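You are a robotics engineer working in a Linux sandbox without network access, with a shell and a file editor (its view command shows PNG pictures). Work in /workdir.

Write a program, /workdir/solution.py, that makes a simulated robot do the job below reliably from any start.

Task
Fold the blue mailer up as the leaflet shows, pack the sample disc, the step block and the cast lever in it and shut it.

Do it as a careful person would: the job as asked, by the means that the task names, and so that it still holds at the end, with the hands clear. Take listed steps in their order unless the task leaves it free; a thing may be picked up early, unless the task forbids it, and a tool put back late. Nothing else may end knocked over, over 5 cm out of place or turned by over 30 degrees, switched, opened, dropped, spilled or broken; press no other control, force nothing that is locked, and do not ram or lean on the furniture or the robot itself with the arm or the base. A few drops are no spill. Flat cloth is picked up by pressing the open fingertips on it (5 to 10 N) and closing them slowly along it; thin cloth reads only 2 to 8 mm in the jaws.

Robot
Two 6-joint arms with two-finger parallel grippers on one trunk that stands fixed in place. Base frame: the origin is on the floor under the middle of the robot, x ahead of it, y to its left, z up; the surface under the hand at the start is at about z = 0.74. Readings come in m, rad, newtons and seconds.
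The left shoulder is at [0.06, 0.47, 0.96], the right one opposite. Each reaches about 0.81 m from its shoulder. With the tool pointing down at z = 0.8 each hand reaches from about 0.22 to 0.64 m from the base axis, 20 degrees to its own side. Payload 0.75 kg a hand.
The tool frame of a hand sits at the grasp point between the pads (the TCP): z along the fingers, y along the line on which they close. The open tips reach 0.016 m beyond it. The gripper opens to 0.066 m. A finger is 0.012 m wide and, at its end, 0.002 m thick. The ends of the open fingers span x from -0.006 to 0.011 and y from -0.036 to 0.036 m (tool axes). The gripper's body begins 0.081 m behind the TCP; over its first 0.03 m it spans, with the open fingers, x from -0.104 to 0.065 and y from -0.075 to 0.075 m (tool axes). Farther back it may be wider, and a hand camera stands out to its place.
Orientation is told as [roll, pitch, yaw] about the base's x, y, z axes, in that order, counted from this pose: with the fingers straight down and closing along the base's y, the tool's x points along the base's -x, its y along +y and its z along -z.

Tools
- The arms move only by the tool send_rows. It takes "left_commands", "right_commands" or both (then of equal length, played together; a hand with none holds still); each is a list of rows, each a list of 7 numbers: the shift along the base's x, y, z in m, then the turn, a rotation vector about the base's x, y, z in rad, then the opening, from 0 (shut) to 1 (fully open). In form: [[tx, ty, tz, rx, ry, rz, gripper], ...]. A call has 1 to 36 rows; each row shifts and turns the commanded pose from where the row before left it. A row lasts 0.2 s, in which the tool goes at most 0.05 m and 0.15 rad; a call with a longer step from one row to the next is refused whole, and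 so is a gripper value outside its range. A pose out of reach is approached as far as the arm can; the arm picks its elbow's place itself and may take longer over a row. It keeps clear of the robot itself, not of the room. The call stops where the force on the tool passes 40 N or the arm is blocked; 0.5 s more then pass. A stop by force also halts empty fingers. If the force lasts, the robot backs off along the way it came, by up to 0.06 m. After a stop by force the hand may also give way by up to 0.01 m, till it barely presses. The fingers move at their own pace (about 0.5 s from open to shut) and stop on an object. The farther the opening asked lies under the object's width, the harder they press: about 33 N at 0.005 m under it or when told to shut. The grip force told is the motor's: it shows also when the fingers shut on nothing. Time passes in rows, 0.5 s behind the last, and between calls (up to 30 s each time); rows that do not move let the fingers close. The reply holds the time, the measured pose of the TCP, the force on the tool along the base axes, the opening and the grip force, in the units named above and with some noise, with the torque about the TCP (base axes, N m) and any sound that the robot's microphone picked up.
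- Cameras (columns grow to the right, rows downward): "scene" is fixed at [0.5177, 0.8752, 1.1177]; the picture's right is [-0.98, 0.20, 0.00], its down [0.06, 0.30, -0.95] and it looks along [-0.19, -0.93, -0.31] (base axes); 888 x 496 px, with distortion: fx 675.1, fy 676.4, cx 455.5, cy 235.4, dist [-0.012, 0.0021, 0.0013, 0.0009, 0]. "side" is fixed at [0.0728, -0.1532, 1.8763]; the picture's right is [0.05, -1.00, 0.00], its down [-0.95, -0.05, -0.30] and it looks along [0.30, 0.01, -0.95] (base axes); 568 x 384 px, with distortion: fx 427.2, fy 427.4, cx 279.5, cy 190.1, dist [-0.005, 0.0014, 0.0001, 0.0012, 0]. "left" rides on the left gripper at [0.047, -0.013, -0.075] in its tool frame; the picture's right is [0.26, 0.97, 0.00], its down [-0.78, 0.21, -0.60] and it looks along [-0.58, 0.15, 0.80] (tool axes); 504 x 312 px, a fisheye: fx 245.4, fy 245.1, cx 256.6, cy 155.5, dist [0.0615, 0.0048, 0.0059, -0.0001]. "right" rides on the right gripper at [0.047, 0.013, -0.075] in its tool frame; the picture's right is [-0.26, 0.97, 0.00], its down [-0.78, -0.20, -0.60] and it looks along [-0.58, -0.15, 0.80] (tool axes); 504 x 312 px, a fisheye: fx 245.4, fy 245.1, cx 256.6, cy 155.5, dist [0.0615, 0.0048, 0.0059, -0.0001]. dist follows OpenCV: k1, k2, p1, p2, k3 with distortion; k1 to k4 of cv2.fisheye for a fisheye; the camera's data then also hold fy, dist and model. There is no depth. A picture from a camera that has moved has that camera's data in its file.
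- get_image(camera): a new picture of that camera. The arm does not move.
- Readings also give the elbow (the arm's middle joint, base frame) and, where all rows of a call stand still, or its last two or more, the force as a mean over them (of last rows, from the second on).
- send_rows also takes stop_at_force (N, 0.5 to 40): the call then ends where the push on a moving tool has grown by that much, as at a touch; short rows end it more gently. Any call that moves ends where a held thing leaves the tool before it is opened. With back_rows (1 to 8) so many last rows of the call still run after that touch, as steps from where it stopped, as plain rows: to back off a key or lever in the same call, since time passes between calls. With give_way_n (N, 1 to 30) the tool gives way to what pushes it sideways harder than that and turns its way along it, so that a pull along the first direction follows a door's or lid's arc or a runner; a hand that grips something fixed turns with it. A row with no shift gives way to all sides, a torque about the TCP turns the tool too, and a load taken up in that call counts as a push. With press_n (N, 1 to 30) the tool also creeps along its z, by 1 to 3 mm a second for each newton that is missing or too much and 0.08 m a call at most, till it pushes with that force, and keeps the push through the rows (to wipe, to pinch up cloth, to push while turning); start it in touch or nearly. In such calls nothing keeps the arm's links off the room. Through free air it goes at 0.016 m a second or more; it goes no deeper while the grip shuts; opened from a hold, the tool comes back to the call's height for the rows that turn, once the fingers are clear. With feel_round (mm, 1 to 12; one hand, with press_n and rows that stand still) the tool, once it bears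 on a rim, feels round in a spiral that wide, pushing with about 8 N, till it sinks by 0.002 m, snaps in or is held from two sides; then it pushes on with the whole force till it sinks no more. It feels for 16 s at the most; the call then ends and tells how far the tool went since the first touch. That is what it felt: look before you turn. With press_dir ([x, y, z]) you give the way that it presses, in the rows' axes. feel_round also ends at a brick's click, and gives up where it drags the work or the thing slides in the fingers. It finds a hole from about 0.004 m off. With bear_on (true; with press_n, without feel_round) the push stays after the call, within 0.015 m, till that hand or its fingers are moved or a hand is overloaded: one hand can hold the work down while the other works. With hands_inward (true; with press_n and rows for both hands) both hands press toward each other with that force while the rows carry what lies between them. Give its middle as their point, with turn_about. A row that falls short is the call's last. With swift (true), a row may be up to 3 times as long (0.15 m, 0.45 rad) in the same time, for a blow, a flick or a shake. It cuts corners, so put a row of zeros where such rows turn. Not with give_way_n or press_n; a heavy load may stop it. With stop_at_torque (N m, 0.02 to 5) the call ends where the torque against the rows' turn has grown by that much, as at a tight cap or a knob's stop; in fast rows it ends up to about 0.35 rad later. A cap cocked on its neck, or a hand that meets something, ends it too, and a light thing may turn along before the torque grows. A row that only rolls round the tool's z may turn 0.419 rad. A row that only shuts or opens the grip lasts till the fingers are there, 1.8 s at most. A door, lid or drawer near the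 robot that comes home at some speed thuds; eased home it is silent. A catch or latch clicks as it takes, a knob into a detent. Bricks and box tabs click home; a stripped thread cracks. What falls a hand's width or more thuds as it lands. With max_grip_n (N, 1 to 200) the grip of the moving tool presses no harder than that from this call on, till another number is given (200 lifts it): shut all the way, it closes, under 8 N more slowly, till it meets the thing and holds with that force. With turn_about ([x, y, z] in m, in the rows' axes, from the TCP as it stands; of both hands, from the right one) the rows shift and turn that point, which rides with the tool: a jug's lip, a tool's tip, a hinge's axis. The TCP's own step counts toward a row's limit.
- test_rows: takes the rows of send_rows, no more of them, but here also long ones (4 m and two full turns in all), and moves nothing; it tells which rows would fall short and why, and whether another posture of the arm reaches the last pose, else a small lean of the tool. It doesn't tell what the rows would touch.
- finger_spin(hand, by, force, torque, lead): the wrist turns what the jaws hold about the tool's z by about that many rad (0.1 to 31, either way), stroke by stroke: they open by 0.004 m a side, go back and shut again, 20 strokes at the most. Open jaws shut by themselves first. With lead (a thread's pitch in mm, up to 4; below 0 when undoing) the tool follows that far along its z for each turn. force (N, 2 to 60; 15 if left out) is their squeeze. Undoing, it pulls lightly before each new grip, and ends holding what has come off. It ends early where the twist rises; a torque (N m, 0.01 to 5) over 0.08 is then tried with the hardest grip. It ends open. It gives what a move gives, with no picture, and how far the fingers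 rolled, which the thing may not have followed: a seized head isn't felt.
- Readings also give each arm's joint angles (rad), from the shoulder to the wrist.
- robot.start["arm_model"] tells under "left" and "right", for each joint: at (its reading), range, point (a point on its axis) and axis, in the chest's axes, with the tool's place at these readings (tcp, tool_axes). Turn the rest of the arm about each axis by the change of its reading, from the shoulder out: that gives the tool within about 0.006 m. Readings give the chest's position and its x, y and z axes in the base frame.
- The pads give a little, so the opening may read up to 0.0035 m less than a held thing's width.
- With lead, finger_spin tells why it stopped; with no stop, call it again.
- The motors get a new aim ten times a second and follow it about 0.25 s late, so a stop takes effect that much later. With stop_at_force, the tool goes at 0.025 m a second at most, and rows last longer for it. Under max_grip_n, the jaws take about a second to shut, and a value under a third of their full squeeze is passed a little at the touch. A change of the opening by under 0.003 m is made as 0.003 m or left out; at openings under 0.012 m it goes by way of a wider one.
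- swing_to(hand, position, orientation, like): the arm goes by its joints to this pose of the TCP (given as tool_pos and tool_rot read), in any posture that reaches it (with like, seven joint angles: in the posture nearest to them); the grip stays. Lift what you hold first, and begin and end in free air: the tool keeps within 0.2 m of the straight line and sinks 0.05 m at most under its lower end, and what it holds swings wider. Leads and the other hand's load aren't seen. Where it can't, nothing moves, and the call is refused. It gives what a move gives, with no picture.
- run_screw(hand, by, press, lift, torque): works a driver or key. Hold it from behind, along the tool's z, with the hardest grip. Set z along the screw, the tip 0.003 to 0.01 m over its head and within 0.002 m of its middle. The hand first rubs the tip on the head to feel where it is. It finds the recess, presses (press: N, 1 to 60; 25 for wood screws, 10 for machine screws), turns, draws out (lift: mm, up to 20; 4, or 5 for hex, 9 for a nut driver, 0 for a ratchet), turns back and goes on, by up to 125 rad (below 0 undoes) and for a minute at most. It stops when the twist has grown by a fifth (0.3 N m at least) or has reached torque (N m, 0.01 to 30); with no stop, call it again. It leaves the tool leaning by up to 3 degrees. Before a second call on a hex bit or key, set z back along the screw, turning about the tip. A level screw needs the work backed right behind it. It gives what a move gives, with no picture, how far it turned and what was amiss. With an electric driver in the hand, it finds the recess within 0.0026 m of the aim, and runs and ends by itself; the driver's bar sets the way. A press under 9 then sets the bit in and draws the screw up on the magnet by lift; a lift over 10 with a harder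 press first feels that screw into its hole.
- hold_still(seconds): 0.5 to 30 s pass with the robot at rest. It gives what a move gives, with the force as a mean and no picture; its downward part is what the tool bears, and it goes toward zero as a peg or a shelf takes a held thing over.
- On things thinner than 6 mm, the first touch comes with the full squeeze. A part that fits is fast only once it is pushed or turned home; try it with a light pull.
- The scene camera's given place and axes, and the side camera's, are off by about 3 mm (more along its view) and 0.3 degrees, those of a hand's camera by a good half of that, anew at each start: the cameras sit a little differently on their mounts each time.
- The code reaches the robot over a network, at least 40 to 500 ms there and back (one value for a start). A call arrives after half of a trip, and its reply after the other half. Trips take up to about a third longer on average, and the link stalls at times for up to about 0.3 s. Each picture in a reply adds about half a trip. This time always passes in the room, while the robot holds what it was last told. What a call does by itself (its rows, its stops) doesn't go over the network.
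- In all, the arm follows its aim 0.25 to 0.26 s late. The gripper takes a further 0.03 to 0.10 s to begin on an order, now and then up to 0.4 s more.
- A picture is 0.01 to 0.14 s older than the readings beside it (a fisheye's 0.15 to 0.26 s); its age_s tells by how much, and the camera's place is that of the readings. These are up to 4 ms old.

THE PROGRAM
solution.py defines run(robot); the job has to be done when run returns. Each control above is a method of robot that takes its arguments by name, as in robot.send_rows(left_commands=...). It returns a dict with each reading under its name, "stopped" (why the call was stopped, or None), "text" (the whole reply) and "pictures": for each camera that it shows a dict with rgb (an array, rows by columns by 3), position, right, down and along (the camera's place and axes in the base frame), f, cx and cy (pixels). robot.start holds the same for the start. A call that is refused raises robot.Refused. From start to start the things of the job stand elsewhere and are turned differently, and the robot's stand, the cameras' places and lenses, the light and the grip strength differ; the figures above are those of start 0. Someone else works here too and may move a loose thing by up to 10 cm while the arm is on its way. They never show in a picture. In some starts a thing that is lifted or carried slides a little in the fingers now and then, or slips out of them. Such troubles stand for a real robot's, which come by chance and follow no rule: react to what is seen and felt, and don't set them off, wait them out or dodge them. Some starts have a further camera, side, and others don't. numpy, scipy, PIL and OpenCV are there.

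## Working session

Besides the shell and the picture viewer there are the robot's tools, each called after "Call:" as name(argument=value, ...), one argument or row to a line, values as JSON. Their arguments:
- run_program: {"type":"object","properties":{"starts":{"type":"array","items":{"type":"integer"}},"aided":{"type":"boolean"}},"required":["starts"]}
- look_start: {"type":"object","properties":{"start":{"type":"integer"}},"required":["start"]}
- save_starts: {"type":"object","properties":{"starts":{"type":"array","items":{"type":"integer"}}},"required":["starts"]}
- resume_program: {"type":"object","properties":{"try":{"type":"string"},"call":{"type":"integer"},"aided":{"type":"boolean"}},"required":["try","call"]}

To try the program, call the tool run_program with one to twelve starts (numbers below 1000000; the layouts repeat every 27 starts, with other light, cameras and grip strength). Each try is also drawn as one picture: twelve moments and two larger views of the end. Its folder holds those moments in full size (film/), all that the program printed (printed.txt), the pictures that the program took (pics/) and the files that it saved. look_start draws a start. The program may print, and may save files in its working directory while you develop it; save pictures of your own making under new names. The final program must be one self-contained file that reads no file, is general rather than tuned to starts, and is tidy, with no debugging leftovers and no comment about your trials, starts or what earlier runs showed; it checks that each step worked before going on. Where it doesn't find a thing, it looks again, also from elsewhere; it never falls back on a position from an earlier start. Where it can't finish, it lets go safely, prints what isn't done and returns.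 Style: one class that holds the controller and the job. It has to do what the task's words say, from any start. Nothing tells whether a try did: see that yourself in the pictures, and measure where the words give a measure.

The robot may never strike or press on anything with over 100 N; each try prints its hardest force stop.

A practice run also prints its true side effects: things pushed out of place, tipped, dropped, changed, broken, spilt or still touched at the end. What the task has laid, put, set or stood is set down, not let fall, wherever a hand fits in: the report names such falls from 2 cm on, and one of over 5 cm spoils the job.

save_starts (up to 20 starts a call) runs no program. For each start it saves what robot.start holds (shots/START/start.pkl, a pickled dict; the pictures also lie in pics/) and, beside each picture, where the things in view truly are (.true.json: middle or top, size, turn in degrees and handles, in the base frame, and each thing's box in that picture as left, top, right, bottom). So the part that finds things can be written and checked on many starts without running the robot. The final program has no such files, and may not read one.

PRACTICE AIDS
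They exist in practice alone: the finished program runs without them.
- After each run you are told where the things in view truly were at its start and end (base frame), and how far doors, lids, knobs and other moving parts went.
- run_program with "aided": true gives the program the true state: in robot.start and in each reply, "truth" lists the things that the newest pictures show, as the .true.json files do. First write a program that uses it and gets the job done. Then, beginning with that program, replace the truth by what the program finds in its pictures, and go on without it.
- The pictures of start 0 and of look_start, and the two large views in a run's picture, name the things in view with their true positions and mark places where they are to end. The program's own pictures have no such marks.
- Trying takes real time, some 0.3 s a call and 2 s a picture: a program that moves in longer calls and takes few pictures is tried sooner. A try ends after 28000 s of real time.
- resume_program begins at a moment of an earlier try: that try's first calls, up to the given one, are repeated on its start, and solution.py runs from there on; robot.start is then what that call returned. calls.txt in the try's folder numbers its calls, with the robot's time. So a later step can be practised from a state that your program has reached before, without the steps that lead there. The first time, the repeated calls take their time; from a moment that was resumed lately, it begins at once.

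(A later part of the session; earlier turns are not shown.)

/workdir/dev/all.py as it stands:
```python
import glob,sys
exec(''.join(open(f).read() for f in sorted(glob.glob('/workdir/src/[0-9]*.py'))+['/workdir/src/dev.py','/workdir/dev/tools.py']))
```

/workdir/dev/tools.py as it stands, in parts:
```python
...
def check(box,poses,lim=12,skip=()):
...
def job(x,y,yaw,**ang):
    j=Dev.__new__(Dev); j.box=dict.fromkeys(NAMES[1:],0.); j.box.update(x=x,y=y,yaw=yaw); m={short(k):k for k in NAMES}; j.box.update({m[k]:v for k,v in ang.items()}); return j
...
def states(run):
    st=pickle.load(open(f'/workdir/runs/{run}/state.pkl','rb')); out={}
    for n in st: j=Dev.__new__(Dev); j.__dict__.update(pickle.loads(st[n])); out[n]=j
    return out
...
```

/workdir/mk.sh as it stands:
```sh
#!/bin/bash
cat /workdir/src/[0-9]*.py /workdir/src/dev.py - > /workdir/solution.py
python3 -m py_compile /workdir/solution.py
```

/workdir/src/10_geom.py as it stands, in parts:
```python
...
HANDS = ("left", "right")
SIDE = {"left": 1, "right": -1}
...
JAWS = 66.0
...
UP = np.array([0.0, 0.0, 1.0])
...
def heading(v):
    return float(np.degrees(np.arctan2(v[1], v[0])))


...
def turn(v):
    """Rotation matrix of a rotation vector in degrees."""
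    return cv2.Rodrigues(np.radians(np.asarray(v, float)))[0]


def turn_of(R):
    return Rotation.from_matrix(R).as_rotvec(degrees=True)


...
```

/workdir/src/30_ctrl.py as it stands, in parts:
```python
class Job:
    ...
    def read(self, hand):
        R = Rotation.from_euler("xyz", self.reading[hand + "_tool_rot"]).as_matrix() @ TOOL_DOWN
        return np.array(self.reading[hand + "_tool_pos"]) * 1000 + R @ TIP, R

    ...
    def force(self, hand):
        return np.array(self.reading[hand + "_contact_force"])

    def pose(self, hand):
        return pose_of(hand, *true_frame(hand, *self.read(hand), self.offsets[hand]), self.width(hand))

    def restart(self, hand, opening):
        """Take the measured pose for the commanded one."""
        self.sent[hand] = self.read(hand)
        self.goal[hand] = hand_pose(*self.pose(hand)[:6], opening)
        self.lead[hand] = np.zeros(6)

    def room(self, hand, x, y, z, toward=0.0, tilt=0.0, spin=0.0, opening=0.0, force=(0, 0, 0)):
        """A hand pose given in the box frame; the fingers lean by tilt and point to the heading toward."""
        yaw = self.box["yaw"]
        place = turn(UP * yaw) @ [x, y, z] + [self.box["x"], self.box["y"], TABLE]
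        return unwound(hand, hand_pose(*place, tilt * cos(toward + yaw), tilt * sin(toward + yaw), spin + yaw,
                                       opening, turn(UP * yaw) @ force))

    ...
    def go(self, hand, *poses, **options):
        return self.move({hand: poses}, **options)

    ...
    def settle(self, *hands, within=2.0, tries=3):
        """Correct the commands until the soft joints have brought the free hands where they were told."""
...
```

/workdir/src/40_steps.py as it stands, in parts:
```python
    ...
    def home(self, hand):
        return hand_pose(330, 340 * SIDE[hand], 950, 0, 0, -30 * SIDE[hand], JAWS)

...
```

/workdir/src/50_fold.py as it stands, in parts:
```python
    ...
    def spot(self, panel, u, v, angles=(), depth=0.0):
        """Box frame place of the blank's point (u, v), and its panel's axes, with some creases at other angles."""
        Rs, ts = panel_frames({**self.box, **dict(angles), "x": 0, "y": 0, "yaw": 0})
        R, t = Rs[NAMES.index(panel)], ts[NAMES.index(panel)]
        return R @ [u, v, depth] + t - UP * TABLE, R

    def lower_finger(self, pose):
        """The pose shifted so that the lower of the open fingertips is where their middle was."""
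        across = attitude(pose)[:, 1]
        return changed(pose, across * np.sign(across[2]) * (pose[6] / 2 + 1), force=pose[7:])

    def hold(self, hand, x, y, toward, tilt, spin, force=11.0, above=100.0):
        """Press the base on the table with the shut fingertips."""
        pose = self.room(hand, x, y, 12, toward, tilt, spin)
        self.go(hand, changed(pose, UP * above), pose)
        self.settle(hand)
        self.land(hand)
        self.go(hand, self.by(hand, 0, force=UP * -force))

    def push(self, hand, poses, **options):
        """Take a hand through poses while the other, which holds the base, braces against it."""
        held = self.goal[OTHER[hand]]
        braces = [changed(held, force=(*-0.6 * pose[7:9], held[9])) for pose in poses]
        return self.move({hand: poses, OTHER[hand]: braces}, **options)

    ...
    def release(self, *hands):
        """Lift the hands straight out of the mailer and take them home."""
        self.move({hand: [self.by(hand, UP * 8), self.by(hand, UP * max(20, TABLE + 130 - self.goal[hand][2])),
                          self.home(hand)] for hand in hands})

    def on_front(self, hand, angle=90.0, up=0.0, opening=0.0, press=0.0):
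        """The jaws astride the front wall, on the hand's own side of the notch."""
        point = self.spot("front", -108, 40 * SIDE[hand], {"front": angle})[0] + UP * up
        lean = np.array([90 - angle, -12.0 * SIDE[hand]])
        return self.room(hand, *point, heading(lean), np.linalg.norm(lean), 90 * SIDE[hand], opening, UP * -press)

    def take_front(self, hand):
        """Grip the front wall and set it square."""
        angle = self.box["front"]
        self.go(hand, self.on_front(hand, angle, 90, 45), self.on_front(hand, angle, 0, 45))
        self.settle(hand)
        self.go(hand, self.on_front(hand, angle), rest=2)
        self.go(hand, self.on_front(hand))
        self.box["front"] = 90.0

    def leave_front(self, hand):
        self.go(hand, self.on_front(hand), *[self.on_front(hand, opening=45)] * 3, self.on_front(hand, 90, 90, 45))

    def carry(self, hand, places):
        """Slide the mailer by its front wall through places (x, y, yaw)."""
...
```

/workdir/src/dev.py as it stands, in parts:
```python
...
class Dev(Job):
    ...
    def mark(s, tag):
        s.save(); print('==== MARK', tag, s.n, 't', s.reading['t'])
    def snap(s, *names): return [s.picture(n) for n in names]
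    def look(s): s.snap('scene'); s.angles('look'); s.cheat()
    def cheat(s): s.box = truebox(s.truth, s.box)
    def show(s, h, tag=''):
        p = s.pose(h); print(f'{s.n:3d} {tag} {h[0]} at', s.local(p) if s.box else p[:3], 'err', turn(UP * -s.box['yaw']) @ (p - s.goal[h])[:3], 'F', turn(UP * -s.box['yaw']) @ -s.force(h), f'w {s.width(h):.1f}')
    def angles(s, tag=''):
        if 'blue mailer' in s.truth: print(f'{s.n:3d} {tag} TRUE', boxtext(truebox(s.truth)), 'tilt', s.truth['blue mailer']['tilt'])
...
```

Call:
resume_program(
  try="042_start20",
  call=150,
  aided=true,
)

```text
start 20: the program ran to its end; ended at 251 s after 18 calls; force stops 0; side effects: labbox front is still touched; picture: runs/043_start20/film.png
truly, at the start (base frame, m): blue mailer middle [0.325, 0.051, 0.741], turned -93.0 degrees; sample disc middle [0.596, 0.25, 0.748], turned -76.0 degrees; blue mailer inside top [0.329, 0.051, 0.743], turned -93.0 degrees; step block middle [0.46, 0.274, 0.748], turned 102.0 degrees; cast lever middle [0.391, -0.224, 0.748], turned -147.0 degrees; blue mailer left inner wall middle [0.335, 0.259, 0.741], turned to 0.0 degrees (shut 90.0, open 0.0); blue mailer left wall top middle [0.333, 0.221, 0.741], turned to 0.0 degrees (shut 90.0, open 0.0); blue mailer left back ear middle [0.425, 0.168, 0.741], turned to 0.0 degrees (shut 90.0, open 0.0); blue mailer left outer wall middle [0.331, 0.184, 0.741], turned to 0.0 degrees (shut 90.0, open 0.0); blue mailer left lid wing middle [0.521, 0.154, 0.741], turned to 0.0 degrees (shut 90.0, open 0.0); blue mailer right outer wall middle [0.318, -0.082, 0.741], turned to 0.0 degrees (shut 90.0, open 0.0); blue mailer right front ear middle [0.224, -0.067, 0.741], turned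 to -0.0 degrees (shut 90.0, open 0.0); blue mailer right wall top middle [0.316, -0.12, 0.741], turned to 0.0 degrees (shut 90.0, open 0.0); blue mailer right inner wall middle [0.314, -0.157, 0.741], turned to 0.0 degrees (shut 90.0, open 0.0); blue mailer left front ear middle [0.236, 0.178, 0.741], turned to -0.0 degrees (shut 90.0, open 0.0); blue mailer right back ear middle [0.413, -0.076, 0.741], turned to 0.0 degrees (shut 90.0, open 0.0)
truly, at the end (base frame, m): blue mailer middle [0.386, 0.057, 0.741], turned -2.0 degrees; sample disc middle [0.563, 0.426, 0.748], turned -76.0 degrees; blue mailer inside top [0.386, 0.061, 0.743], turned -2.0 degrees; step block middle [0.626, 0.34, 0.748], turned 100.0 degrees; cast lever middle [0.367, -0.402, 0.748], turned -148.0 degrees; blue mailer tuck flap middle [0.395, 0.338, 0.742], turned to 0.0 degrees (shut 90.0, open 0.0); blue mailer front wall middle [0.384, -0.003, 0.776], turned to 93.3 degrees (shut 90.0, open 0.0); blue mailer right front ear middle [0.501, -0.022, 0.776], turned to -33.9 degrees (shut 90.0, open 0.0); blue mailer lid middle [0.392, 0.247, 0.741], turned to 0.0 degrees (shut 90.0, open 0.0); blue mailer right outer wall middle [0.519, 0.052, 0.742], turned to 0.0 degrees (shut 90.0, open 0.0); blue mailer right lid wing middle [0.505, 0.244, 0.742], turned to 0.1 degrees (shut 90.0, open 0.0); blue mailer right wall top middle [0.557, 0.051, 0.742], turned to -0.3 degrees (shut 90.0, open 0.0); blue mailer left lid wing middle [0.279, 0.251, 0.742], turned to 0.2 degrees (shut 90.0, open 0.0); blue mailer left front ear middle [0.266, -0.015, 0.776], turned to -33.9 degrees (shut 90.0, open 0.0); blue mailer back wall middle [0.389, 0.153, 0.741], turned to -0.0 degrees (shut 90.0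, open 0.0); blue mailer right inner wall middle [0.594, 0.05, 0.742], turned to 0.2 degrees (shut 90.0, open 0.0)
truly, parts that move: blue mailer left inner wall turns from 90 (shut) to 0 (open) degrees: 0 at the start, 0 to 0 on the way, -0 at the end; blue mailer left wall top turns from 90 (shut) to 0 (open) degrees: 0 at the start, 0 to 0 on the way, -0 at the end; blue mailer left back ear turns from 90 (shut) to 0 (open) degrees: 0 at the start, 0 to 0.2 on the way, 0.2 at the end; blue mailer left outer wall turns from 90 (shut) to 0 (open) degrees: 0 at the start, 0 to 0.5 on the way, 0 at the end; blue mailer left lid wing turns from 90 (shut) to 0 (open) degrees: 0 at the start, 0 to 0.2 on the way, 0.2 at the end; blue mailer right outer wall turns from 90 (shut) to 0 (open) degrees: 0 at the start, 0 to 0.2 on the way, 0 at the end; blue mailer right front ear turns from 90 (shut) to 0 (open) degrees: -0 at the start, -61.5 to 0.1 on the way, -33.9 at the end; blue mailer right wall top turns from 90 (shut) to 0 (open) degrees: 0 at the start, -0.3 to 0 on the way, -0.3 at the end
resumed; hands differ by [0.1 0.5 0.2] [ 0.2 -0.3  0.1]
151 look TRUE (385,51,87.0) front=93 LFE=-34 RFE=-34 tilt 0
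   # 152 ['right hand out of reach, approached as far as the arm can: row 8 (row 8: the arm is stretched; short by 0.006 m and 0.017 rad)']
   # 153 ['right hand out of reach, approached as far as the arm can: row 1 (row 1: the arm is stretched; short by 0.011 m and 0.0 rad)']
   # 154 ['right hand out of reach, approached as far as the arm can: row 2 (row 2: joint 2 at its end (1 is at the shoulder); short by 0.025 m and 0.017 rad)']
154  r at [-77.3 -34.6  90. ] err [0. 0. 0.] F [ 2.  -1.3 -1.7] w 0.0
155 look TRUE (385,51,87.0) front=93 LFE=-34 RFE=-34 tilt 0
157 look TRUE (385,51,87.0) front=93 LFE=-34 RFE=-34 tilt 0
{'tuck flap': array([399., 332., 742.]), 'lid': array([395., 241., 742.])}
159 look TRUE (385,51,87.0) front=93 LFE=-34 RFE=-34 tilt 0
{'tuck flap': array([399., 332., 742.]), 'lid': array([395., 241., 742.])}
161 look TRUE (385,51,87.0) front=93 LFE=-34 RFE=-34 tilt 0
{'tuck flap': array([399., 332., 742.]), 'lid': array([395., 241., 742.])}
163 look TRUE (385,51,87.0) front=93 LFE=-34 RFE=-34 tilt 0
{'tuck flap': array([399., 332., 742.]), 'lid': array([395., 241., 742.])}
164  l at [287.4  -2.3  18. ] err [-8.6 -2.3 12. ] F [-0.6  1.4  2. ] w 0.0
165 look TRUE (385,51,87.0) front=93 LFE=-34 RFE=-34 tilt 0
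   # 166 ['right hand out of reach, approached as far as the arm can: row 8 (row 8: joint 2 at its end (1 is at the shoulder); short by 0.006 m and 0.035 rad)']
   # 167 ['right hand out of reach, approached as far as the arm can: row 1 (row 1: joint 2 at its end (1 is at the shoulder); short by 0.01 m and 0.035 rad)']
168 look TRUE (386,57,88.0) front=93 LFE=-34 RFE=-34 tilt 0
==== MARK under 168 t 250.1
```

```bash
cd /workdir; python3 - <<'EOF'
exec(open('/workdir/dev/all.py').read())
S=states('043_start20')
for n in (150,163,164,165,168):
    j=S[n]; h='left'; p,R=j.read(h); print(n,'read',p,'sent',j.sent[h][0],'dR',turn_of(R@j.sent[h][1].T),'goal',j.goal[h][:7],'pose',j.pose(h)[:7], j.force(h))
print(j.offsets)
EOF
tail -22 runs/043_start20/calls.txt | cut -c1-200
```

```text
150 read [335.3 323.9 962.4] sent [327.8 334.1 952. ] dR [-1.8  0.7 -0.6] goal [330. 340. 950.   0.   0. -30.  66.] pose [335.4 332.  961.6  -0.7  -1.7 -30.6  66. ] [ 2.1 -0.9 -0.4]
163 read [334.1 325.5 962.4] sent [327.8 334.1 952. ] dR [-1.6  0.8 -0.6] goal [330. 340. 950.   0.   0. -30.  66.] pose [334.1 333.6 961.6  -0.8  -1.5 -30.6  66. ] [ 1.6 -0.6  1.2]
164 read [412.5 341.3 759.9] sent [411.  349.6 750.4] dR [-1.7 -0.2  0.3] goal [400.5 346.6 746.   -2.5 -47.9  -3.    0. ] pose [402.4 337.8 758.   -1.8 -49.4  -2.7   0. ] [ 1.4  0.5 -2. ]
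165 read [412.5 341.3 759.9] sent [411.  349.6 750.4] dR [-1.7 -0.2  0.3] goal [400.5 346.6 746.   -2.5 -47.9  -3.    0. ] pose [402.4 337.8 758.   -1.8 -49.4  -2.7   0. ] [ 1.4  0.5 -2. ]
168 read [411.3 341.2 759. ] sent [411.  349.6 750.4] dR [-1.6 -0.1  0.7] goal [400.5 346.6 746.   -2.5 -47.9  -3.    0. ] pose [401.2 337.7 757.2  -1.5 -49.4  -2.3   0. ] [ 2.  -0.2 -1.2]
{'left': array([-0.6,  0.6, -0.6,  2.9,  1.7,  0.9]), 'right': array([-0.5, -0.1, -0. ,  1.4,  0.4, -2.2])}
147 222.7 s hold_still
148 225.5 s send_rows
149 230.2 s send_rows
150 230.4 s get_image
151 230.7 s get_image
152 233.4 s send_rows
153 234.4 s send_rows
154 235.5 s send_rows
155 235.7 s get_image
156 237.4 s send_rows
157 237.7 s get_image
158 239.2 s send_rows
159 239.4 s get_image
160 240.7 s send_rows
161 240.8 s get_image
162 242.1 s send_rows
163 242.3 s get_image
164 246.4 s send_rows
165 246.6 s get_image
166 249.1 s send_rows
167 250.1 s send_rows
168 250.3 s get_image
```

```bash
cd /workdir; python3 - <<'EOF'
s=open('src/50_fold.py').read()
a=s.index('    def on_front(self'); b=s.index('    def leave_front(self')
s=s[:a]+'''    def on_front(self, hand, angle=90.0, up=0.0, opening=0.0, press=0.0):
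        """The jaws astride the front wall, beside its notch."""
        v, slant = self.grip
        point = self.spot("front", -108, v, {"front": angle})[0] + UP * up
        lean = np.array([90 - angle, slant])
        return self.room(hand, *point, heading(lean), np.linalg.norm(lean), 90 * SIDE[hand], opening, UP * -press)

    def take_front(self, hand, v, slant=0.0):
        """Grip the front wall and set it square."""
        angle, self.grip = self.box["front"], (v, slant)
        self.go(hand, self.on_front(hand, angle, 90, 45), self.on_front(hand, angle, 35, 45))
        self.settle(hand)
        self.go(hand, self.on_front(hand, angle, 0, 45))
        self.settle(hand)
        self.go(hand, self.on_front(hand, angle), rest=2)
        self.go(hand, self.on_front(hand))
        self.box["front"] = 90.0

'''+s[b:]
s=s.replace('''                          self.home(hand)] for hand in hands})
''','''                          self.home(hand)] for hand in hands})
        for hand in hands:
            self.restart(hand, JAWS)
''')
open('src/50_fold.py','w').write(s)
EOF
./mk.sh <<'EOF'
def run(robot):
    j=Dev(robot,('042_start20',150)); j.cheat(); j.look()
    for h in HANDS: j.restart(h,JAWS)
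    j.take_front('right',40); j.show('right'); j.look()
    for a in (75,60,50,42):
        j.go('right',j.on_front('right',a,2)); j.snap('scene'); j.angles(); print({k:np.round(np.array(j.truth[k]['centre'])*1000) for k in ('tuck flap','lid') if k in j.truth})
    j.go('left',j.room('left',360,0,60,180,48,-90),j.room('left',340,0,8,180,48,-90)); j.settle('left'); j.go('left',j.room('left',296,0,6,180,48,-90)); j.show('left'); j.snap('scene')
    j.go('right',j.on_front('right',60,2),j.on_front('right',90,0),speed=100); j.leave_front('right'); j.look(); j.mark('under')
EOF
```

```text
(no output)
```

Call:
resume_program(
  try="042_start20",
  call=150,
  aided=true,
)

```text
start 20: the program ran to its end; ended at 259 s after 25 calls; force stops 0; side effects: none; picture: runs/044_start20/film.png
truly, at the start (base frame, m): blue mailer middle [0.325, 0.051, 0.741], turned -93.0 degrees; sample disc middle [0.596, 0.25, 0.748], turned -76.0 degrees; blue mailer inside top [0.329, 0.051, 0.743], turned -93.0 degrees; step block middle [0.46, 0.274, 0.748], turned 102.0 degrees; cast lever middle [0.391, -0.224, 0.748], turned -147.0 degrees; blue mailer left inner wall middle [0.335, 0.259, 0.741], turned to 0.0 degrees (shut 90.0, open 0.0); blue mailer left wall top middle [0.333, 0.221, 0.741], turned to 0.0 degrees (shut 90.0, open 0.0); blue mailer left back ear middle [0.425, 0.168, 0.741], turned to 0.0 degrees (shut 90.0, open 0.0); blue mailer left outer wall middle [0.331, 0.184, 0.741], turned to 0.0 degrees (shut 90.0, open 0.0); blue mailer left lid wing middle [0.521, 0.154, 0.741], turned to 0.0 degrees (shut 90.0, open 0.0); blue mailer right outer wall middle [0.318, -0.082, 0.741], turned to 0.0 degrees (shut 90.0, open 0.0);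 blue mailer right front ear middle [0.224, -0.067, 0.741], turned to -0.0 degrees (shut 90.0, open 0.0); blue mailer right wall top middle [0.316, -0.12, 0.741], turned to 0.0 degrees (shut 90.0, open 0.0); blue mailer right inner wall middle [0.314, -0.157, 0.741], turned to 0.0 degrees (shut 90.0, open 0.0); blue mailer left front ear middle [0.236, 0.178, 0.741], turned to -0.0 degrees (shut 90.0, open 0.0); blue mailer right back ear middle [0.413, -0.076, 0.741], turned to 0.0 degrees (shut 90.0, open 0.0)
truly, at the end (base frame, m): blue mailer middle [0.383, 0.049, 0.742], turned -4.0 degrees; sample disc middle [0.563, 0.426, 0.748], turned -76.0 degrees; blue mailer inside top [0.383, 0.053, 0.743], turned -4.0 degrees; step block middle [0.626, 0.34, 0.748], turned 100.0 degrees; cast lever middle [0.367, -0.402, 0.748], turned -148.0 degrees; blue mailer tuck flap middle [0.4, 0.329, 0.742], turned to 0.1 degrees (shut 90.0, open 0.0); blue mailer front wall middle [0.379, -0.016, 0.776], turned to 84.2 degrees (shut 90.0, open 0.0); blue mailer lid middle [0.395, 0.239, 0.742], turned to 0.0 degrees (shut 90.0, open 0.0); blue mailer left front ear middle [0.257, -0.017, 0.774], turned to -17.6 degrees (shut 90.0, open 0.0); blue mailer right lid wing middle [0.507, 0.232, 0.742], turned to 0.6 degrees (shut 90.0, open 0.0); blue mailer left lid wing middle [0.282, 0.246, 0.742], turned to 0.4 degrees (shut 90.0, open 0.0); blue mailer left outer wall middle [0.25, 0.057, 0.742], turned to 0.4 degrees (shut 90.0, open 0.0); blue mailer right front ear middle [0.499, -0.031, 0.774], turned to -15.8 degrees (shut 90.0, open 0.0); blue mailer left wall top middle [0.212, 0.06, 0.742], turned to -0.0 degrees (shut 90.0, open 0.0); blue mailer back wall middle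 [0.389, 0.145, 0.742], turned to -0.0 degrees (shut 90.0, open 0.0); blue mailer right outer wall middle [0.515, 0.04, 0.742], turned to 0.1 degrees (shut 90.0, open 0.0)
truly, parts that move: blue mailer left inner wall turns from 90 (shut) to 0 (open) degrees: 0 at the start, 0 to 0 on the way, -0 at the end; blue mailer left wall top turns from 90 (shut) to 0 (open) degrees: 0 at the start, 0 to 0 on the way, -0 at the end; blue mailer left back ear turns from 90 (shut) to 0 (open) degrees: 0 at the start, 0 to 0.2 on the way, 0.2 at the end; blue mailer left outer wall turns from 90 (shut) to 0 (open) degrees: 0 at the start, 0 to 0.5 on the way, 0.4 at the end; blue mailer left lid wing turns from 90 (shut) to 0 (open) degrees: 0 at the start, 0 to 0.4 on the way, 0.4 at the end; blue mailer right outer wall turns from 90 (shut) to 0 (open) degrees: 0 at the start, 0 to 0.6 on the way, 0.1 at the end; blue mailer right front ear turns from 90 (shut) to 0 (open) degrees: -0 at the start, -33.9 to -0 on the way, -15.8 at the end; blue mailer right wall top turns from 90 (shut) to 0 (open) degrees: 0 at the start, -0.3 to 0 on the way, -0.3 at the end
resumed; hands differ by [0.1 0.5 0.2] [ 0.2 -0.3  0.1]
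151 look TRUE (385,51,87.0) front=93 LFE=-34 RFE=-34 tilt 0
159  r at [-61.4  41.   46.3] err [ 0.1  1.  -1.6] F [-2.9  2.3 -2.7] w 1.8
160 look TRUE (385,49,87.0) front=91 LFE=-34 RFE=-34 tilt 0
162  TRUE (385,46,87.0) front=76 LFE=-33 RFE=-31 tilt 0
{'tuck flap': array([399., 332., 742.]), 'lid': array([395., 241., 742.])}
164  TRUE (386,46,87.0) front=61 LFE=-18 RFE=-18 tilt 1
{'tuck flap': array([401., 327., 742.]), 'lid': array([395., 241., 742.])}
166  TRUE (382,46,87.0) front=51 LFE=-12 RFE=-10 tilt 0
{'tuck flap': array([395., 327., 742.]), 'lid': array([395., 241., 742.])}
168  TRUE (382,46,87.0) front=43 LFE=-11 RFE=-8 tilt 0
{'tuck flap': array([396., 327., 742.]), 'lid': array([395., 241., 742.])}
171  l at [296.5   2.8   3.6] err [ 0.5  2.8 -2.4] F [-1.   1.7  2.2] w 0.0
175 look TRUE (383,49,86.0) front=84 LFE=-18 RFE=-16 tilt 0
==== MARK under 175 t 258.8
```

```bash
cd /workdir; python3 - <<'EOF'
s=open('src/50_fold.py').read()
a=s.index('    def on_front(self'); b=s.index('    def take_front(self')
s=s[:a]+'''    def on_front(self, hand, angle=90.0, up=0.0, opening=0.0, press=0.0, roll=0.0):
        """The jaws astride the front wall, beside its notch; roll lifts the mailer's left side."""
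        v, slant = self.grip
        point = turn([roll, 0, 0]) @ self.spot("front", -108, v, {"front": angle})[0] + UP * up
        lean = np.array([90 - angle, slant + roll])
        return self.room(hand, *point, heading(lean), np.linalg.norm(lean), 90 * SIDE[hand], opening, UP * -press)

'''+s[b:]
open('src/50_fold.py','w').write(s)
EOF
./mk.sh <<'EOF'
def run(robot):
    j=Dev(robot,('044_start20',160)); j.cheat()
    j.go('left',j.room('left',360,45,60,180,48,-90),j.room('left',335,45,8,180,48,-90)); j.settle('left')
    j.go('right',j.on_front('right',85,52,roll=9),speed=80); j.snap('scene'); j.angles(); j.show('right'); print({k:np.round(np.array(j.truth[k]['centre'])*1000) for k in ('tuck flap','lid','left lid wing','right lid wing') if k in j.truth})
    j.go('left',j.room('left',296,45,6,180,48,-90)); j.show('left'); j.snap('scene')
    j.go('right',j.on_front('right',90,2),speed=60); j.leave_front('right'); j.look(); j.mark('under')
    j.hold('right',-15,0,0,10,180,14,60); j.look(); j.show('right'); j.mark('held')
    for a in (6,10,15,20,30,50,70,88):
        p,R=j.spot('tuck',297,35,{'back':a},-3)
        j.push('left',[j.room('left',*p,180,48,-90,0,R@UP*1.)],speed=100); j.snap('scene'); j.angles(a); j.show('left'); j.show('right')
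    j.mark('up')
EOF
```

```text
(no output)
```

Call:
resume_program(
  try="044_start20",
  call=160,
  aided=true,
)

```text
start 20: the program ran to its end; ended at 281 s after 36 calls; force stops 0; side effects: labbox is still touched; labbox flap is still touched; picture: runs/045_start20/film.png
truly, at the start (base frame, m): blue mailer middle [0.325, 0.051, 0.741], turned -93.0 degrees; sample disc middle [0.596, 0.25, 0.748], turned -76.0 degrees; blue mailer inside top [0.329, 0.051, 0.743], turned -93.0 degrees; step block middle [0.46, 0.274, 0.748], turned 102.0 degrees; cast lever middle [0.391, -0.224, 0.748], turned -147.0 degrees; blue mailer left inner wall middle [0.335, 0.259, 0.741], turned to 0.0 degrees (shut 90.0, open 0.0); blue mailer left wall top middle [0.333, 0.221, 0.741], turned to 0.0 degrees (shut 90.0, open 0.0); blue mailer left back ear middle [0.425, 0.168, 0.741], turned to 0.0 degrees (shut 90.0, open 0.0); blue mailer left outer wall middle [0.331, 0.184, 0.741], turned to 0.0 degrees (shut 90.0, open 0.0); blue mailer left lid wing middle [0.521, 0.154, 0.741], turned to 0.0 degrees (shut 90.0, open 0.0); blue mailer right outer wall middle [0.318, -0.082, 0.741], turned to 0.0 degrees (shut 90.0, open 0.0); blue mailer right front ear middle [0.224, -0.067, 0.741], turned to -0.0 degrees (shut 90.0, open 0.0); blue mailer right wall top middle [0.316, -0.12, 0.741], turned to 0.0 degrees (shut 90.0, open 0.0); blue mailer right inner wall middle [0.314, -0.157, 0.741], turned to 0.0 degrees (shut 90.0, open 0.0); blue mailer left front ear middle [0.236, 0.178, 0.741], turned to -0.0 degrees (shut 90.0, open 0.0); blue mailer right back ear middle [0.413, -0.076, 0.741], turned to 0.0 degrees (shut 90.0, open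 0.0)
truly, at the end (base frame, m): blue mailer middle [0.393, 0.032, 0.741], turned -2.0 degrees; sample disc middle [0.563, 0.426, 0.748], turned -76.0 degrees; blue mailer inside top [0.393, 0.036, 0.743], turned -2.0 degrees; step block middle [0.626, 0.34, 0.748], turned 100.0 degrees; cast lever middle [0.367, -0.402, 0.748], turned -148.0 degrees; blue mailer front wall middle [0.39, -0.029, 0.776], turned to 91.3 degrees (shut 90.0, open 0.0); blue mailer tuck flap middle [0.396, 0.103, 0.949], turned to 3.6 degrees (shut 90.0, open 0.0); blue mailer back wall middle [0.396, 0.111, 0.771], turned to 59.0 degrees (shut 90.0, open 0.0); blue mailer lid middle [0.396, 0.119, 0.86], turned to 39.9 degrees (shut 90.0, open 0.0); blue mailer right front ear middle [0.507, -0.049, 0.775], turned to -33.9 degrees (shut 90.0, open 0.0); blue mailer left front ear middle [0.272, -0.04, 0.775], turned to -33.9 degrees (shut 90.0, open 0.0); blue mailer right outer wall middle [0.526, 0.026, 0.742], turned to 0.1 degrees (shut 90.0, open 0.0); blue mailer left outer wall middle [0.26, 0.037, 0.741], turned to -0.0 degrees (shut 90.0, open 0.0); blue mailer left lid wing middle [0.283, 0.124, 0.86], turned to 0.2 degrees (shut 90.0, open 0.0); blue mailer right back ear middle [0.518, 0.105, 0.77], turned to 0.8 degrees (shut 90.0, open 0.0); blue mailer left back ear middle [0.273, 0.115, 0.77], turned to 0.2 degrees (shut 90.0, open 0.0)
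truly, parts that move: blue mailer left inner wall turns from 90 (shut) to 0 (open) degrees: 0 at the start, 0 to 0 on the way, -0 at the end; blue mailer left wall top turns from 90 (shut) to 0 (open) degrees: 0 at the start, -5.1 to 1.2 on the way, 1.1 at the end; blue mailer left back ear turns from 90 (shut) to 0 (open) degrees: 0 at the start, 0 to 0.2 on the way, 0.2 at the end; blue mailer left outer wall turns from 90 (shut) to 0 (open) degrees: 0 at the start, -20.2 to 0 on the way, -0 at the end; blue mailer left lid wing turns from 90 (shut) to 0 (open) degrees: 0 at the start, 0 to 0.2 on the way, 0.2 at the end; blue mailer right outer wall turns from 90 (shut) to 0 (open) degrees: 0 at the start, 0 to 1.1 on the way, 0.1 at the end; blue mailer right front ear turns from 90 (shut) to 0 (open) degrees: -0 at the start, -33.9 to -0 on the way, -33.9 at the end; blue mailer right wall top turns from 90 (shut) to 0 (open) degrees: 0 at the start, -0.3 to 0 on the way, -0.3 at the end
 at [-67.2  33.9  94.9] err [ -1.7   1.9 -10.5] F [-0.5  0.4  2.8] w 1.8
{'tuck flap': array([396., 325., 759.]), 'lid': array([392., 235., 766.]), 'left lid wing': array([281., 241., 783.]), 'right lid wing': array([507., 236., 742.])}
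165  l at [301.2  46.5   4.7] err [ 5.2  1.5 -1.3] F [-3.9  1.2  0.8] w 0.0
169 look TRUE (388,35,89.0) front=93 back=2 lid=2 LO=-3 LFE=-34 RFE=-34 tilt 1
==== MARK under 169 t 253.2
180 look TRUE (390,34,89.0) front=91 back=2 lid=2 LFE=-34 RFE=-34 tilt 0
180  r at [-14.2   0.4   5.2] err [ 0.6 -0.9 -0.3] F [  4.1  -2.8 -17.5] w 0.0
==== MARK held 180 t 266.7
182 6 TRUE (392,32,88.0) front=91 back=3 lid=6 tuck=2 LFE=-34 RFE=-34 tilt 0
182  l at [309.4  35.2  26.6] err [14.   0.2 -1.7] F [-10.   -0.1   0.9] w 0.0
182  r at [-15.7  -1.2   5.3] err [-1.  -2.6 -0.2] F [  6.8  -3.5 -19.9] w 0.0
184 10 TRUE (392,32,88.0) front=91 back=5 lid=9 tuck=3 LFE=-34 RFE=-34 tilt 0
184  l at [305.9  33.3  44.6] err [12.9 -1.7  0. ] F [-8.5  0.4  1.1] w 0.0
184  r at [-16.1  -1.5   5.3] err [-1.3 -2.9 -0.2] F [  7.2  -3.4 -20. ] w 0.0
186 15 TRUE (392,32,88.0) front=91 back=7 lid=12 tuck=5 LFE=-34 RFE=-34 tilt 0
186  l at [300.4  33.2  64.2] err [12.  -1.8 -0.4] F [-7.9 -0.   0.7] w 0.0
186  r at [-16.1  -1.6   5.3] err [-1.3 -3.  -0.2] F [  5.3  -2.8 -19.4] w 0.0
188 20 TRUE (393,32,88.0) front=91 back=9 lid=15 tuck=7 LFE=-34 RFE=-34 tilt 0
188  l at [292.7  33.1  83.1] err [10.6 -1.9 -1. ] F [-7.  -0.3  0.3] w 0.0
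188  r at [-16.1  -1.6   5.3] err [-1.3 -3.  -0.2] F [  6.   -3.5 -19. ] w 0.0
190 30 TRUE (393,32,88.0) front=91 back=12 lid=25 tuck=7 LFE=-34 RFE=-34 tilt 0
190  l at [269.3  32.8 121.7] err [ 5.  -2.2  0.6] F [-2.9  1.   1.7] w 0.0
190  r at [-16.   -1.6   5.3] err [-1.2 -3.  -0.2] F [  7.4  -3.5 -19.2] w 0.0
192 50 TRUE (393,32,88.0) front=91 back=26 lid=33 tuck=6 LFE=-34 RFE=-34 tilt 0
192  l at [213.8  35.2 181.5] err [ 2.6  0.2 -1.8] F [-0.2  0.4  3.5] w 0.0
192  r at [-16.   -1.6   5.3] err [-1.2 -3.  -0.2] F [  6.8  -4.1 -19.8] w 0.0
194 70 TRUE (393,32,88.0) front=91 back=44 lid=36 tuck=3 LFE=-34 RFE=-34 tilt 0
194  l at [142.4  35.9 220.7] err [ 2.5  0.9 -2.8] F [-0.2 -0.8  1.6] w 0.0
194  r at [-15.9  -1.6   5.3] err [-1.1 -3.  -0.2] F [  4.8  -2.7 -18.7] w 0.0
196 88 TRUE (393,32,88.0) front=91 back=59 lid=40 tuck=4 LFE=-34 RFE=-34 tilt 0
196  l at [ 71.   35.2 230.6] err [ 3.6  0.2 -6.2] F [-2.5 -3.1  0.1] w 0.0
196  r at [-15.8  -1.6   5.3] err [-1.  -3.  -0.2] F [  5.6  -3.8 -18.9] w 0.0
==== MARK up 196 t 280.4
```

```bash
cd /workdir; ./mk.sh <<'EOF'
def run(robot):
    j=Dev(robot,('044_start20',160)); j.cheat()
    sp=lambda x,z,t=58,f=(0,0,0): j.lower_finger(j.room('left',x,-40,z,180,t,-90,JAWS,f))
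    print(check_(j,sp(295,4)) if 0 else '')
    j.go('left',sp(360,60),sp(335,10)); j.settle('left'); j.show('left'); j.go('left',sp(330,5)); j.show('left')
    j.go('right',j.on_front('right',88,50,roll=-10),speed=80); j.settle('right'); j.snap('scene'); j.angles(); j.show('right'); print({k:np.round(np.array(j.truth[k]['centre'])*1000) for k in ('tuck flap','lid','left lid wing','right lid wing') if k in j.truth})
    j.go('left',sp(293,5)); j.settle('left'); j.show('left'); j.snap('scene')
    j.go('right',j.on_front('right',90,2),speed=60); j.settle('right'); j.leave_front('right'); j.look(); j.mark('under')
    j.hold('right',-15,0,0,10,180,14,60); j.look(); j.show('right'); j.mark('held')
    for a in (6,10,15,20,30,50,70,88):
        p,R=j.spot('tuck',297,35,{'back':a,'lid':0,'tuck':0},-3)
        j.push('left',[sp(p[0],p[2],58,R@UP*1.)],speed=100); j.snap('scene'); j.angles(a); j.show('left')
    j.mark('up')
    j.push('left',[sp(*j.spot('tuck',297,35,{'back':a,'lid':0,'tuck':0},-3)[0][::2]) for a in (70,50,30,20)]+[sp(340,70)]); j.look()
EOF
```

```text
(no output)
```

Call:
resume_program(
  try="044_start20",
  call=160,
  aided=true,
)

```text
start 20: the program ran to its end; ended at 286 s after 40 calls; force stops 0; side effects: labbox is still touched; picture: runs/046_start20/film.png
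truly, at the start (base frame, m): blue mailer middle [0.325, 0.051, 0.741], turned -93.0 degrees; sample disc middle [0.596, 0.25, 0.748], turned -76.0 degrees; blue mailer inside top [0.329, 0.051, 0.743], turned -93.0 degrees; step block middle [0.46, 0.274, 0.748], turned 102.0 degrees; cast lever middle [0.391, -0.224, 0.748], turned -147.0 degrees; blue mailer left inner wall middle [0.335, 0.259, 0.741], turned to 0.0 degrees (shut 90.0, open 0.0); blue mailer left wall top middle [0.333, 0.221, 0.741], turned to 0.0 degrees (shut 90.0, open 0.0); blue mailer left back ear middle [0.425, 0.168, 0.741], turned to 0.0 degrees (shut 90.0, open 0.0); blue mailer left outer wall middle [0.331, 0.184, 0.741], turned to 0.0 degrees (shut 90.0, open 0.0); blue mailer left lid wing middle [0.521, 0.154, 0.741], turned to 0.0 degrees (shut 90.0, open 0.0); blue mailer right outer wall middle [0.318, -0.082, 0.741], turned to 0.0 degrees (shut 90.0, open 0.0); blue mailer right front ear middle [0.224, -0.067, 0.741], turned to -0.0 degrees (shut 90.0, open 0.0); blue mailer right wall top middle [0.316, -0.12, 0.741], turned to 0.0 degrees (shut 90.0, open 0.0); blue mailer right inner wall middle [0.314, -0.157, 0.741], turned to 0.0 degrees (shut 90.0, open 0.0); blue mailer left front ear middle [0.236, 0.178, 0.741], turned to -0.0 degrees (shut 90.0, open 0.0); blue mailer right back ear middle [0.413, -0.076, 0.741], turned to 0.0 degrees (shut 90.0, open 0.0)
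truly, at the end (base frame, m): blue mailer middle [0.387, 0.047, 0.741], turned -4.0 degrees; sample disc middle [0.563, 0.426, 0.748], turned -76.0 degrees; blue mailer inside top [0.387, 0.051, 0.743], turned -4.0 degrees; step block middle [0.626, 0.34, 0.748], turned 100.0 degrees; cast lever middle [0.367, -0.402, 0.748], turned -148.0 degrees; blue mailer front wall middle [0.383, -0.014, 0.776], turned to 90.9 degrees (shut 90.0, open 0.0); blue mailer tuck flap middle [0.403, 0.298, 0.851], turned to 1.0 degrees (shut 90.0, open 0.0); blue mailer back wall middle [0.393, 0.138, 0.759], turned to 29.9 degrees (shut 90.0, open 0.0); blue mailer right front ear middle [0.499, -0.037, 0.775], turned to -33.9 degrees (shut 90.0, open 0.0); blue mailer left front ear middle [0.264, -0.021, 0.775], turned to -33.9 degrees (shut 90.0, open 0.0); blue mailer right outer wall middle [0.519, 0.038, 0.742], turned to 0.0 degrees (shut 90.0, open 0.0); blue mailer left outer wall middle [0.254, 0.056, 0.741], turned to 0.0 degrees (shut 90.0, open 0.0); blue mailer right back ear middle [0.515, 0.129, 0.758], turned to 0.0 degrees (shut 90.0, open 0.0); blue mailer left back ear middle [0.27, 0.145, 0.758], turned to 0.7 degrees (shut 90.0, open 0.0); blue mailer right wall top middle [0.557, 0.036, 0.742], turned to -0.2 degrees (shut 90.0, open 0.0); blue mailer lid middle [0.398, 0.22, 0.806], turned to -0.1 degrees (shut 90.0, open 0.0)
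truly, parts that move: blue mailer left inner wall turns from 90 (shut) to 0 (open) degrees: 0 at the start, 0 to 0.3 on the way, 0.3 at the end; blue mailer left wall top turns from 90 (shut) to 0 (open) degrees: 0 at the start, 0 to 0.5 on the way, 0.5 at the end; blue mailer left back ear turns from 90 (shut) to 0 (open) degrees: 0 at the start, 0 to 0.7 on the way, 0.7 at the end; blue mailer left outer wall turns from 90 (shut) to 0 (open) degrees: 0 at the start, 0 to 1.5 on the way, 0 at the end; blue mailer left lid wing turns from 90 (shut) to 0 (open) degrees: 0 at the start, 0 to 1.4 on the way, 1.3 at the end; blue mailer right outer wall turns from 90 (shut) to 0 (open) degrees: 0 at the start, 0 to 0.1 on the way, 0 at the end; blue mailer right front ear turns from 90 (shut) to 0 (open) degrees: -0 at the start, -33.9 to -0 on the way, -33.9 at the end; blue mailer right wall top turns from 90 (shut) to 0 (open) degrees: 0 at the start, -0.3 to 0 on the way, -0.2 at the end
resumed; hands differ by [ 0.1 -0.2  0. ] [ 0.1 -0.2 -0.1]

162  l at [317.2 -38.8  38.3] err [ 0.2  1.2 -0.5] F [ 1.2 -3.2 -1.3] w 66.0
163  l at [313.3 -39.5  33.3] err [ 1.3  0.5 -0.6] F [ 0.4 -1.8 -2. ] w 66.0
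167  TRUE (388,48,87.0) front=83 LFE=-34 RFE=-34 tilt 12
167  r at [-61.8  46.5  90. ] err [ 1.4 -1.2 -0.2] F [-1.6  0.2  2.4] w 1.8
{'tuck flap': array([409., 327., 761.]), 'lid': array([402., 237., 769.]), 'left lid wing': array([282., 247., 742.]), 'right lid wing': array([513., 231., 789.])}
169  l at [276.5 -40.6  33.9] err [ 1.5 -0.6  0.1] F [-0.4 -0.2  2.7] w 66.0
175 look TRUE (386,46,86.0) front=91 back=2 lid=2 LFE=-34 RFE=-34 tilt 1
==== MARK under 175 t 258.6
182 look TRUE (387,47,86.0) front=91 back=3 lid=2 LFE=-34 RFE=-34 tilt 0
182  r at [-15.5  -0.    5.1] err [ 0.4 -0.1 -0.5] F [ -0.1  -0.2 -21.1] w 0.0
==== MARK held 182 t 268.1
184 6 TRUE (387,47,86.0) front=91 back=4 lid=4 LFE=-34 RFE=-34 tilt 0
184  l at [280.9 -41.2  51.2] err [ 2.9 -1.2 -0.7] F [-0.8 -0.5  2.9] w 66.0
186 10 TRUE (387,47,86.0) front=91 back=7 lid=6 LFE=-34 RFE=-34 tilt 0
186  l at [279.  -41.5  68.2] err [ 3.  -1.5  0. ] F [-0.3  3.6  4.3] w 66.0
188 15 TRUE (387,47,86.0) front=91 back=10 lid=8 tuck=2 LFE=-34 RFE=-34 tilt 0
188  l at [274.8 -41.2  86.8] err [ 3.  -1.2 -1.5] F [0.4 3.3 3.4] w 66.0
190 20 TRUE (387,47,86.0) front=91 back=13 lid=10 tuck=3 LFE=-34 RFE=-34 tilt 0
190  l at [268.4 -41.1 106.6] err [ 2.6 -1.1 -1.3] F [-0.1  3.6  3.4] w 66.0
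192 30 TRUE (387,47,86.0) front=91 back=21 lid=12 tuck=3 LFE=-34 RFE=-34 tilt 0
192  l at [252.3 -40.8 144.3] err [ 3.4 -0.8 -1.1] F [-0.5 -0.   3.1] w 66.0
194 50 TRUE (387,47,86.0) front=91 back=40 lid=12 tuck=3 LFE=-34 RFE=-34 tilt 0
194  l at [202.3 -42.8 205.5] err [ 5.1 -2.8 -3.2] F [-0.9  0.7  2.8] w 66.0
196 70 TRUE (387,47,86.0) front=91 back=60 lid=12 tuck=3 LFE=-34 RFE=-34 tilt 0
196  l at [132.  -42.7 246.1] err [ 5.1 -2.7 -4.4] F [-1.4  0.6  2.1] w 66.0
198 88 TRUE (387,47,86.0) front=91 back=79 lid=11 tuck=3 LFE=-34 RFE=-34 tilt 0
198  l at [ 58.8 -42.2 260.7] err [ 4.1 -2.2 -4.8] F [-2.2 -2.8  0.2] w 66.0
==== MARK up 198 t 281.8
200 look TRUE (387,47,86.0) front=91 back=30 LFE=-34 RFE=-34 tilt 0
```

```bash
cd /workdir; head -16 runs/046_start20/printed.txt
```

```text
resumed; hands differ by [ 0.1 -0.2  0. ] [ 0.1 -0.2 -0.1]

162  l at [317.2 -38.8  38.3] err [ 0.2  1.2 -0.5] F [ 1.2 -3.2 -1.3] w 66.0
163  l at [313.3 -39.5  33.3] err [ 1.3  0.5 -0.6] F [ 0.4 -1.8 -2. ] w 66.0
167  TRUE (388,48,87.0) front=83 LFE=-34 RFE=-34 tilt 12
167  r at [-61.8  46.5  90. ] err [ 1.4 -1.2 -0.2] F [-1.6  0.2  2.4] w 1.8
{'tuck flap': array([409., 327., 761.]), 'lid': array([402., 237., 769.]), 'left lid wing': array([282., 247., 742.]), 'right lid wing': array([513., 231., 789.])}
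169  l at [276.5 -40.6  33.9] err [ 1.5 -0.6  0.1] F [-0.4 -0.2  2.7] w 66.0
175 look TRUE (386,46,86.0) front=91 back=2 lid=2 LFE=-34 RFE=-34 tilt 1
==== MARK under 175 t 258.6
182 look TRUE (387,47,86.0) front=91 back=3 lid=2 LFE=-34 RFE=-34 tilt 0
182  r at [-15.5  -0.    5.1] err [ 0.4 -0.1 -0.5] F [ -0.1  -0.2 -21.1] w 0.0
==== MARK held 182 t 268.1
184 6 TRUE (387,47,86.0) front=91 back=4 lid=4 LFE=-34 RFE=-34 tilt 0
184  l at [280.9 -41.2  51.2] err [ 2.9 -1.2 -0.7] F [-0.8 -0.5  2.9] w 66.0
186 10 TRUE (387,47,86.0) front=91 back=7 lid=6 LFE=-34 RFE=-34 tilt 0
```

```bash
cd /workdir; python3 - <<'EOF'
exec(open('/workdir/dev/all.py').read())
j=job(385,47,86,F=0) if 0 else job(385,47,86)
j.box['front']=90
hold=j.room('right',-15,0,3,0,10,180)
for a in (0,6,12,25,40,60,80,95):
    j.box['back']=max(a,6)
    p,R=j.spot('right wing',215,-113,{'back':a},-3)
    P=j.lower_finger(j.room('left',p[0],p[1],max(p[2],5),161,58,-109,JAWS))
    print(a,check(j.box,dict(left=P,right=hold),lim=14))
print('second pass')
for a,r in ((25,235),(50,235),(70,235),(88,235),(88,150),(88,56),(110,56),(130,56),(150,56)):
    j.box['back']=a; j.box['lid']=min(0,100-a)
    p,R=j.spot('back',61.5+r,0,{'back':a},-3)
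    P=j.room('left',*p,180,48 if a<100 else 42,-90)
    hold=j.room('right',-15,0,3,0,10 if a<100 else 28,180)
    print(a,check(j.box,dict(left=P,right=hold),lim=14))
EOF
```

```text
0 [l R530 u69 r-55 p82 r39] f+1/RW:1 f+1/table:5 [r R562 u69 r6 p59 r146] f+1/base:-1 f+1/front:4 f+1/table:2 f-1/base:-1 f-1/front:4 f-1/table:2
6 [l R529 u68 r-55 p83 r39] f+1/RW:-5 [r R562 u69 r6 p59 r146] f+1/base:-1 f+1/front:4 f+1/table:2 f-1/base:-1 f-1/front:4 f-1/table:2
12 [l R527 u66 r-55 p83 r37] f+1/RW:-6 [r R562 u69 r6 p59 r146] f+1/base:-1 f+1/front:4 f+1/table:2 f-1/base:-1 f-1/front:4 f-1/table:2
25 [l R526 u62 r-56 p84 r34] f+1/RW:-3 [r R562 u69 r6 p59 r146] f+1/base:-1 f+1/front:4 f+1/table:2 f-1/base:-1 f-1/front:4 f-1/table:2
40 [l R529 u59 r-56 p85 r29] f+1/RW:-0 [r R562 u69 r6 p59 r146] f+1/base:-1 f+1/front:4 f+1/table:2 f-1/base:-1 f-1/front:4 f-1/table:2
60 [l R537 u57 r-58 p85 r23] f+1/RW:-1 [r R562 u69 r6 p59 r146] f+1/base:-1 f+1/front:4 f+1/table:2 f-1/base:-1 f-1/front:4 f-1/table:2
80 [l R551 u58 r-59 p83 r16] f+1/RW:-1 [r R562 u69 r6 p59 r146] f+1/base:-1 f+1/front:4 f+1/table:2 f-1/base:-1 f-1/front:4 f-1/table:2
95 [l R564 u61 r-59 p82 r11] f+1/RW:-0 f-1/tuck:13 [r R562 u69 r6 p59 r146] f+1/base:-1 f+1/front:4 f+1/table:2 f-1/base:-1 f-1/front:4 f-1/table:2
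second pass
25 [l R360 u34 r-57 p62 r44] f+1/tuck:-3 f-1/tuck:-4 [r R562 u69 r6 p59 r146] f+1/base:-1 f+1/front:4 f+1/table:2 f-1/base:-1 f-1/front:4 f-1/table:2
50 [l R373 u23 r-56 p64 r27] f+1/tuck:2 f-1/tuck:-4 [r R562 u69 r6 p59 r146] f+1/base:-1 f+1/front:4 f+1/table:2 f-1/base:-1 f-1/front:4 f-1/table:2
70 [l R398 u20 r-55 p61 r13] f+1/tuck:2 f-1/tuck:0 [r R562 u69 r6 p59 r146] f+1/base:-1 f+1/front:4 f+1/table:2 f-1/base:-1 f-1/front:4 f-1/table:2
88 [l R426 u23 r-54 p56 r3] f+1/tuck:2 f-1/tuck:1 [r R562 u69 r6 p59 r146] f+1/base:-1 f+1/front:4 f+1/table:2 f-1/base:-1 f-1/front:4 f-1/table:2
88 [l R403 u31 r-64 p48 r18] f+1/lid:2 f-1/lid:1 [r R562 u69 r6 p59 r146] f+1/base:-1 f+1/front:4 f+1/table:2 f-1/base:-1 f-1/front:4 f-1/table:2
88 [l R397 u44 r-77 p43 r37] f+1/back:2 f+1/lid:11 f-1/back:1 f-1/lid:5 [r R562 u69 r6 p59 r146] f+1/base:-1 f+1/front:4 f+1/table:2 f-1/base:-1 f-1/front:4 f-1/table:2
110 [l R415 u44 r-67 p39 r23] f+1/back:2 f+1/lid:12 f-1/back:1 f-1/lid:8 [r R509 u61 r29 p33 r124] f+1/base:-2 f+1/front:-18 f+1/table:1 f-1/base:-2 f-1/front:-18 f-1/table:1 rail/front:11
130 [l R424 u47 r-68 p38 r22] f+1/back:2 f+1/lid:13 f-1/back:1 f-1/lid:10 [r R509 u61 r29 p33 r124] f+1/base:-2 f+1/front:-18 f+1/table:1 f-1/base:-2 f-1/front:-18 f-1/table:1 rail/front:11 fish/lid:12
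150 [l R432 u50 r-69 p36 r23] f+1/back:1 f+1/lid:12 f-1/back:2 f-1/lid:11 [r R509 u61 r29 p33 r124] f+1/base:-2 f+1/front:-18 f+1/table:1 f-1/base:-2 f-1/front:-18 f-1/table:1 rail/front:11 fish/lid:-7
```

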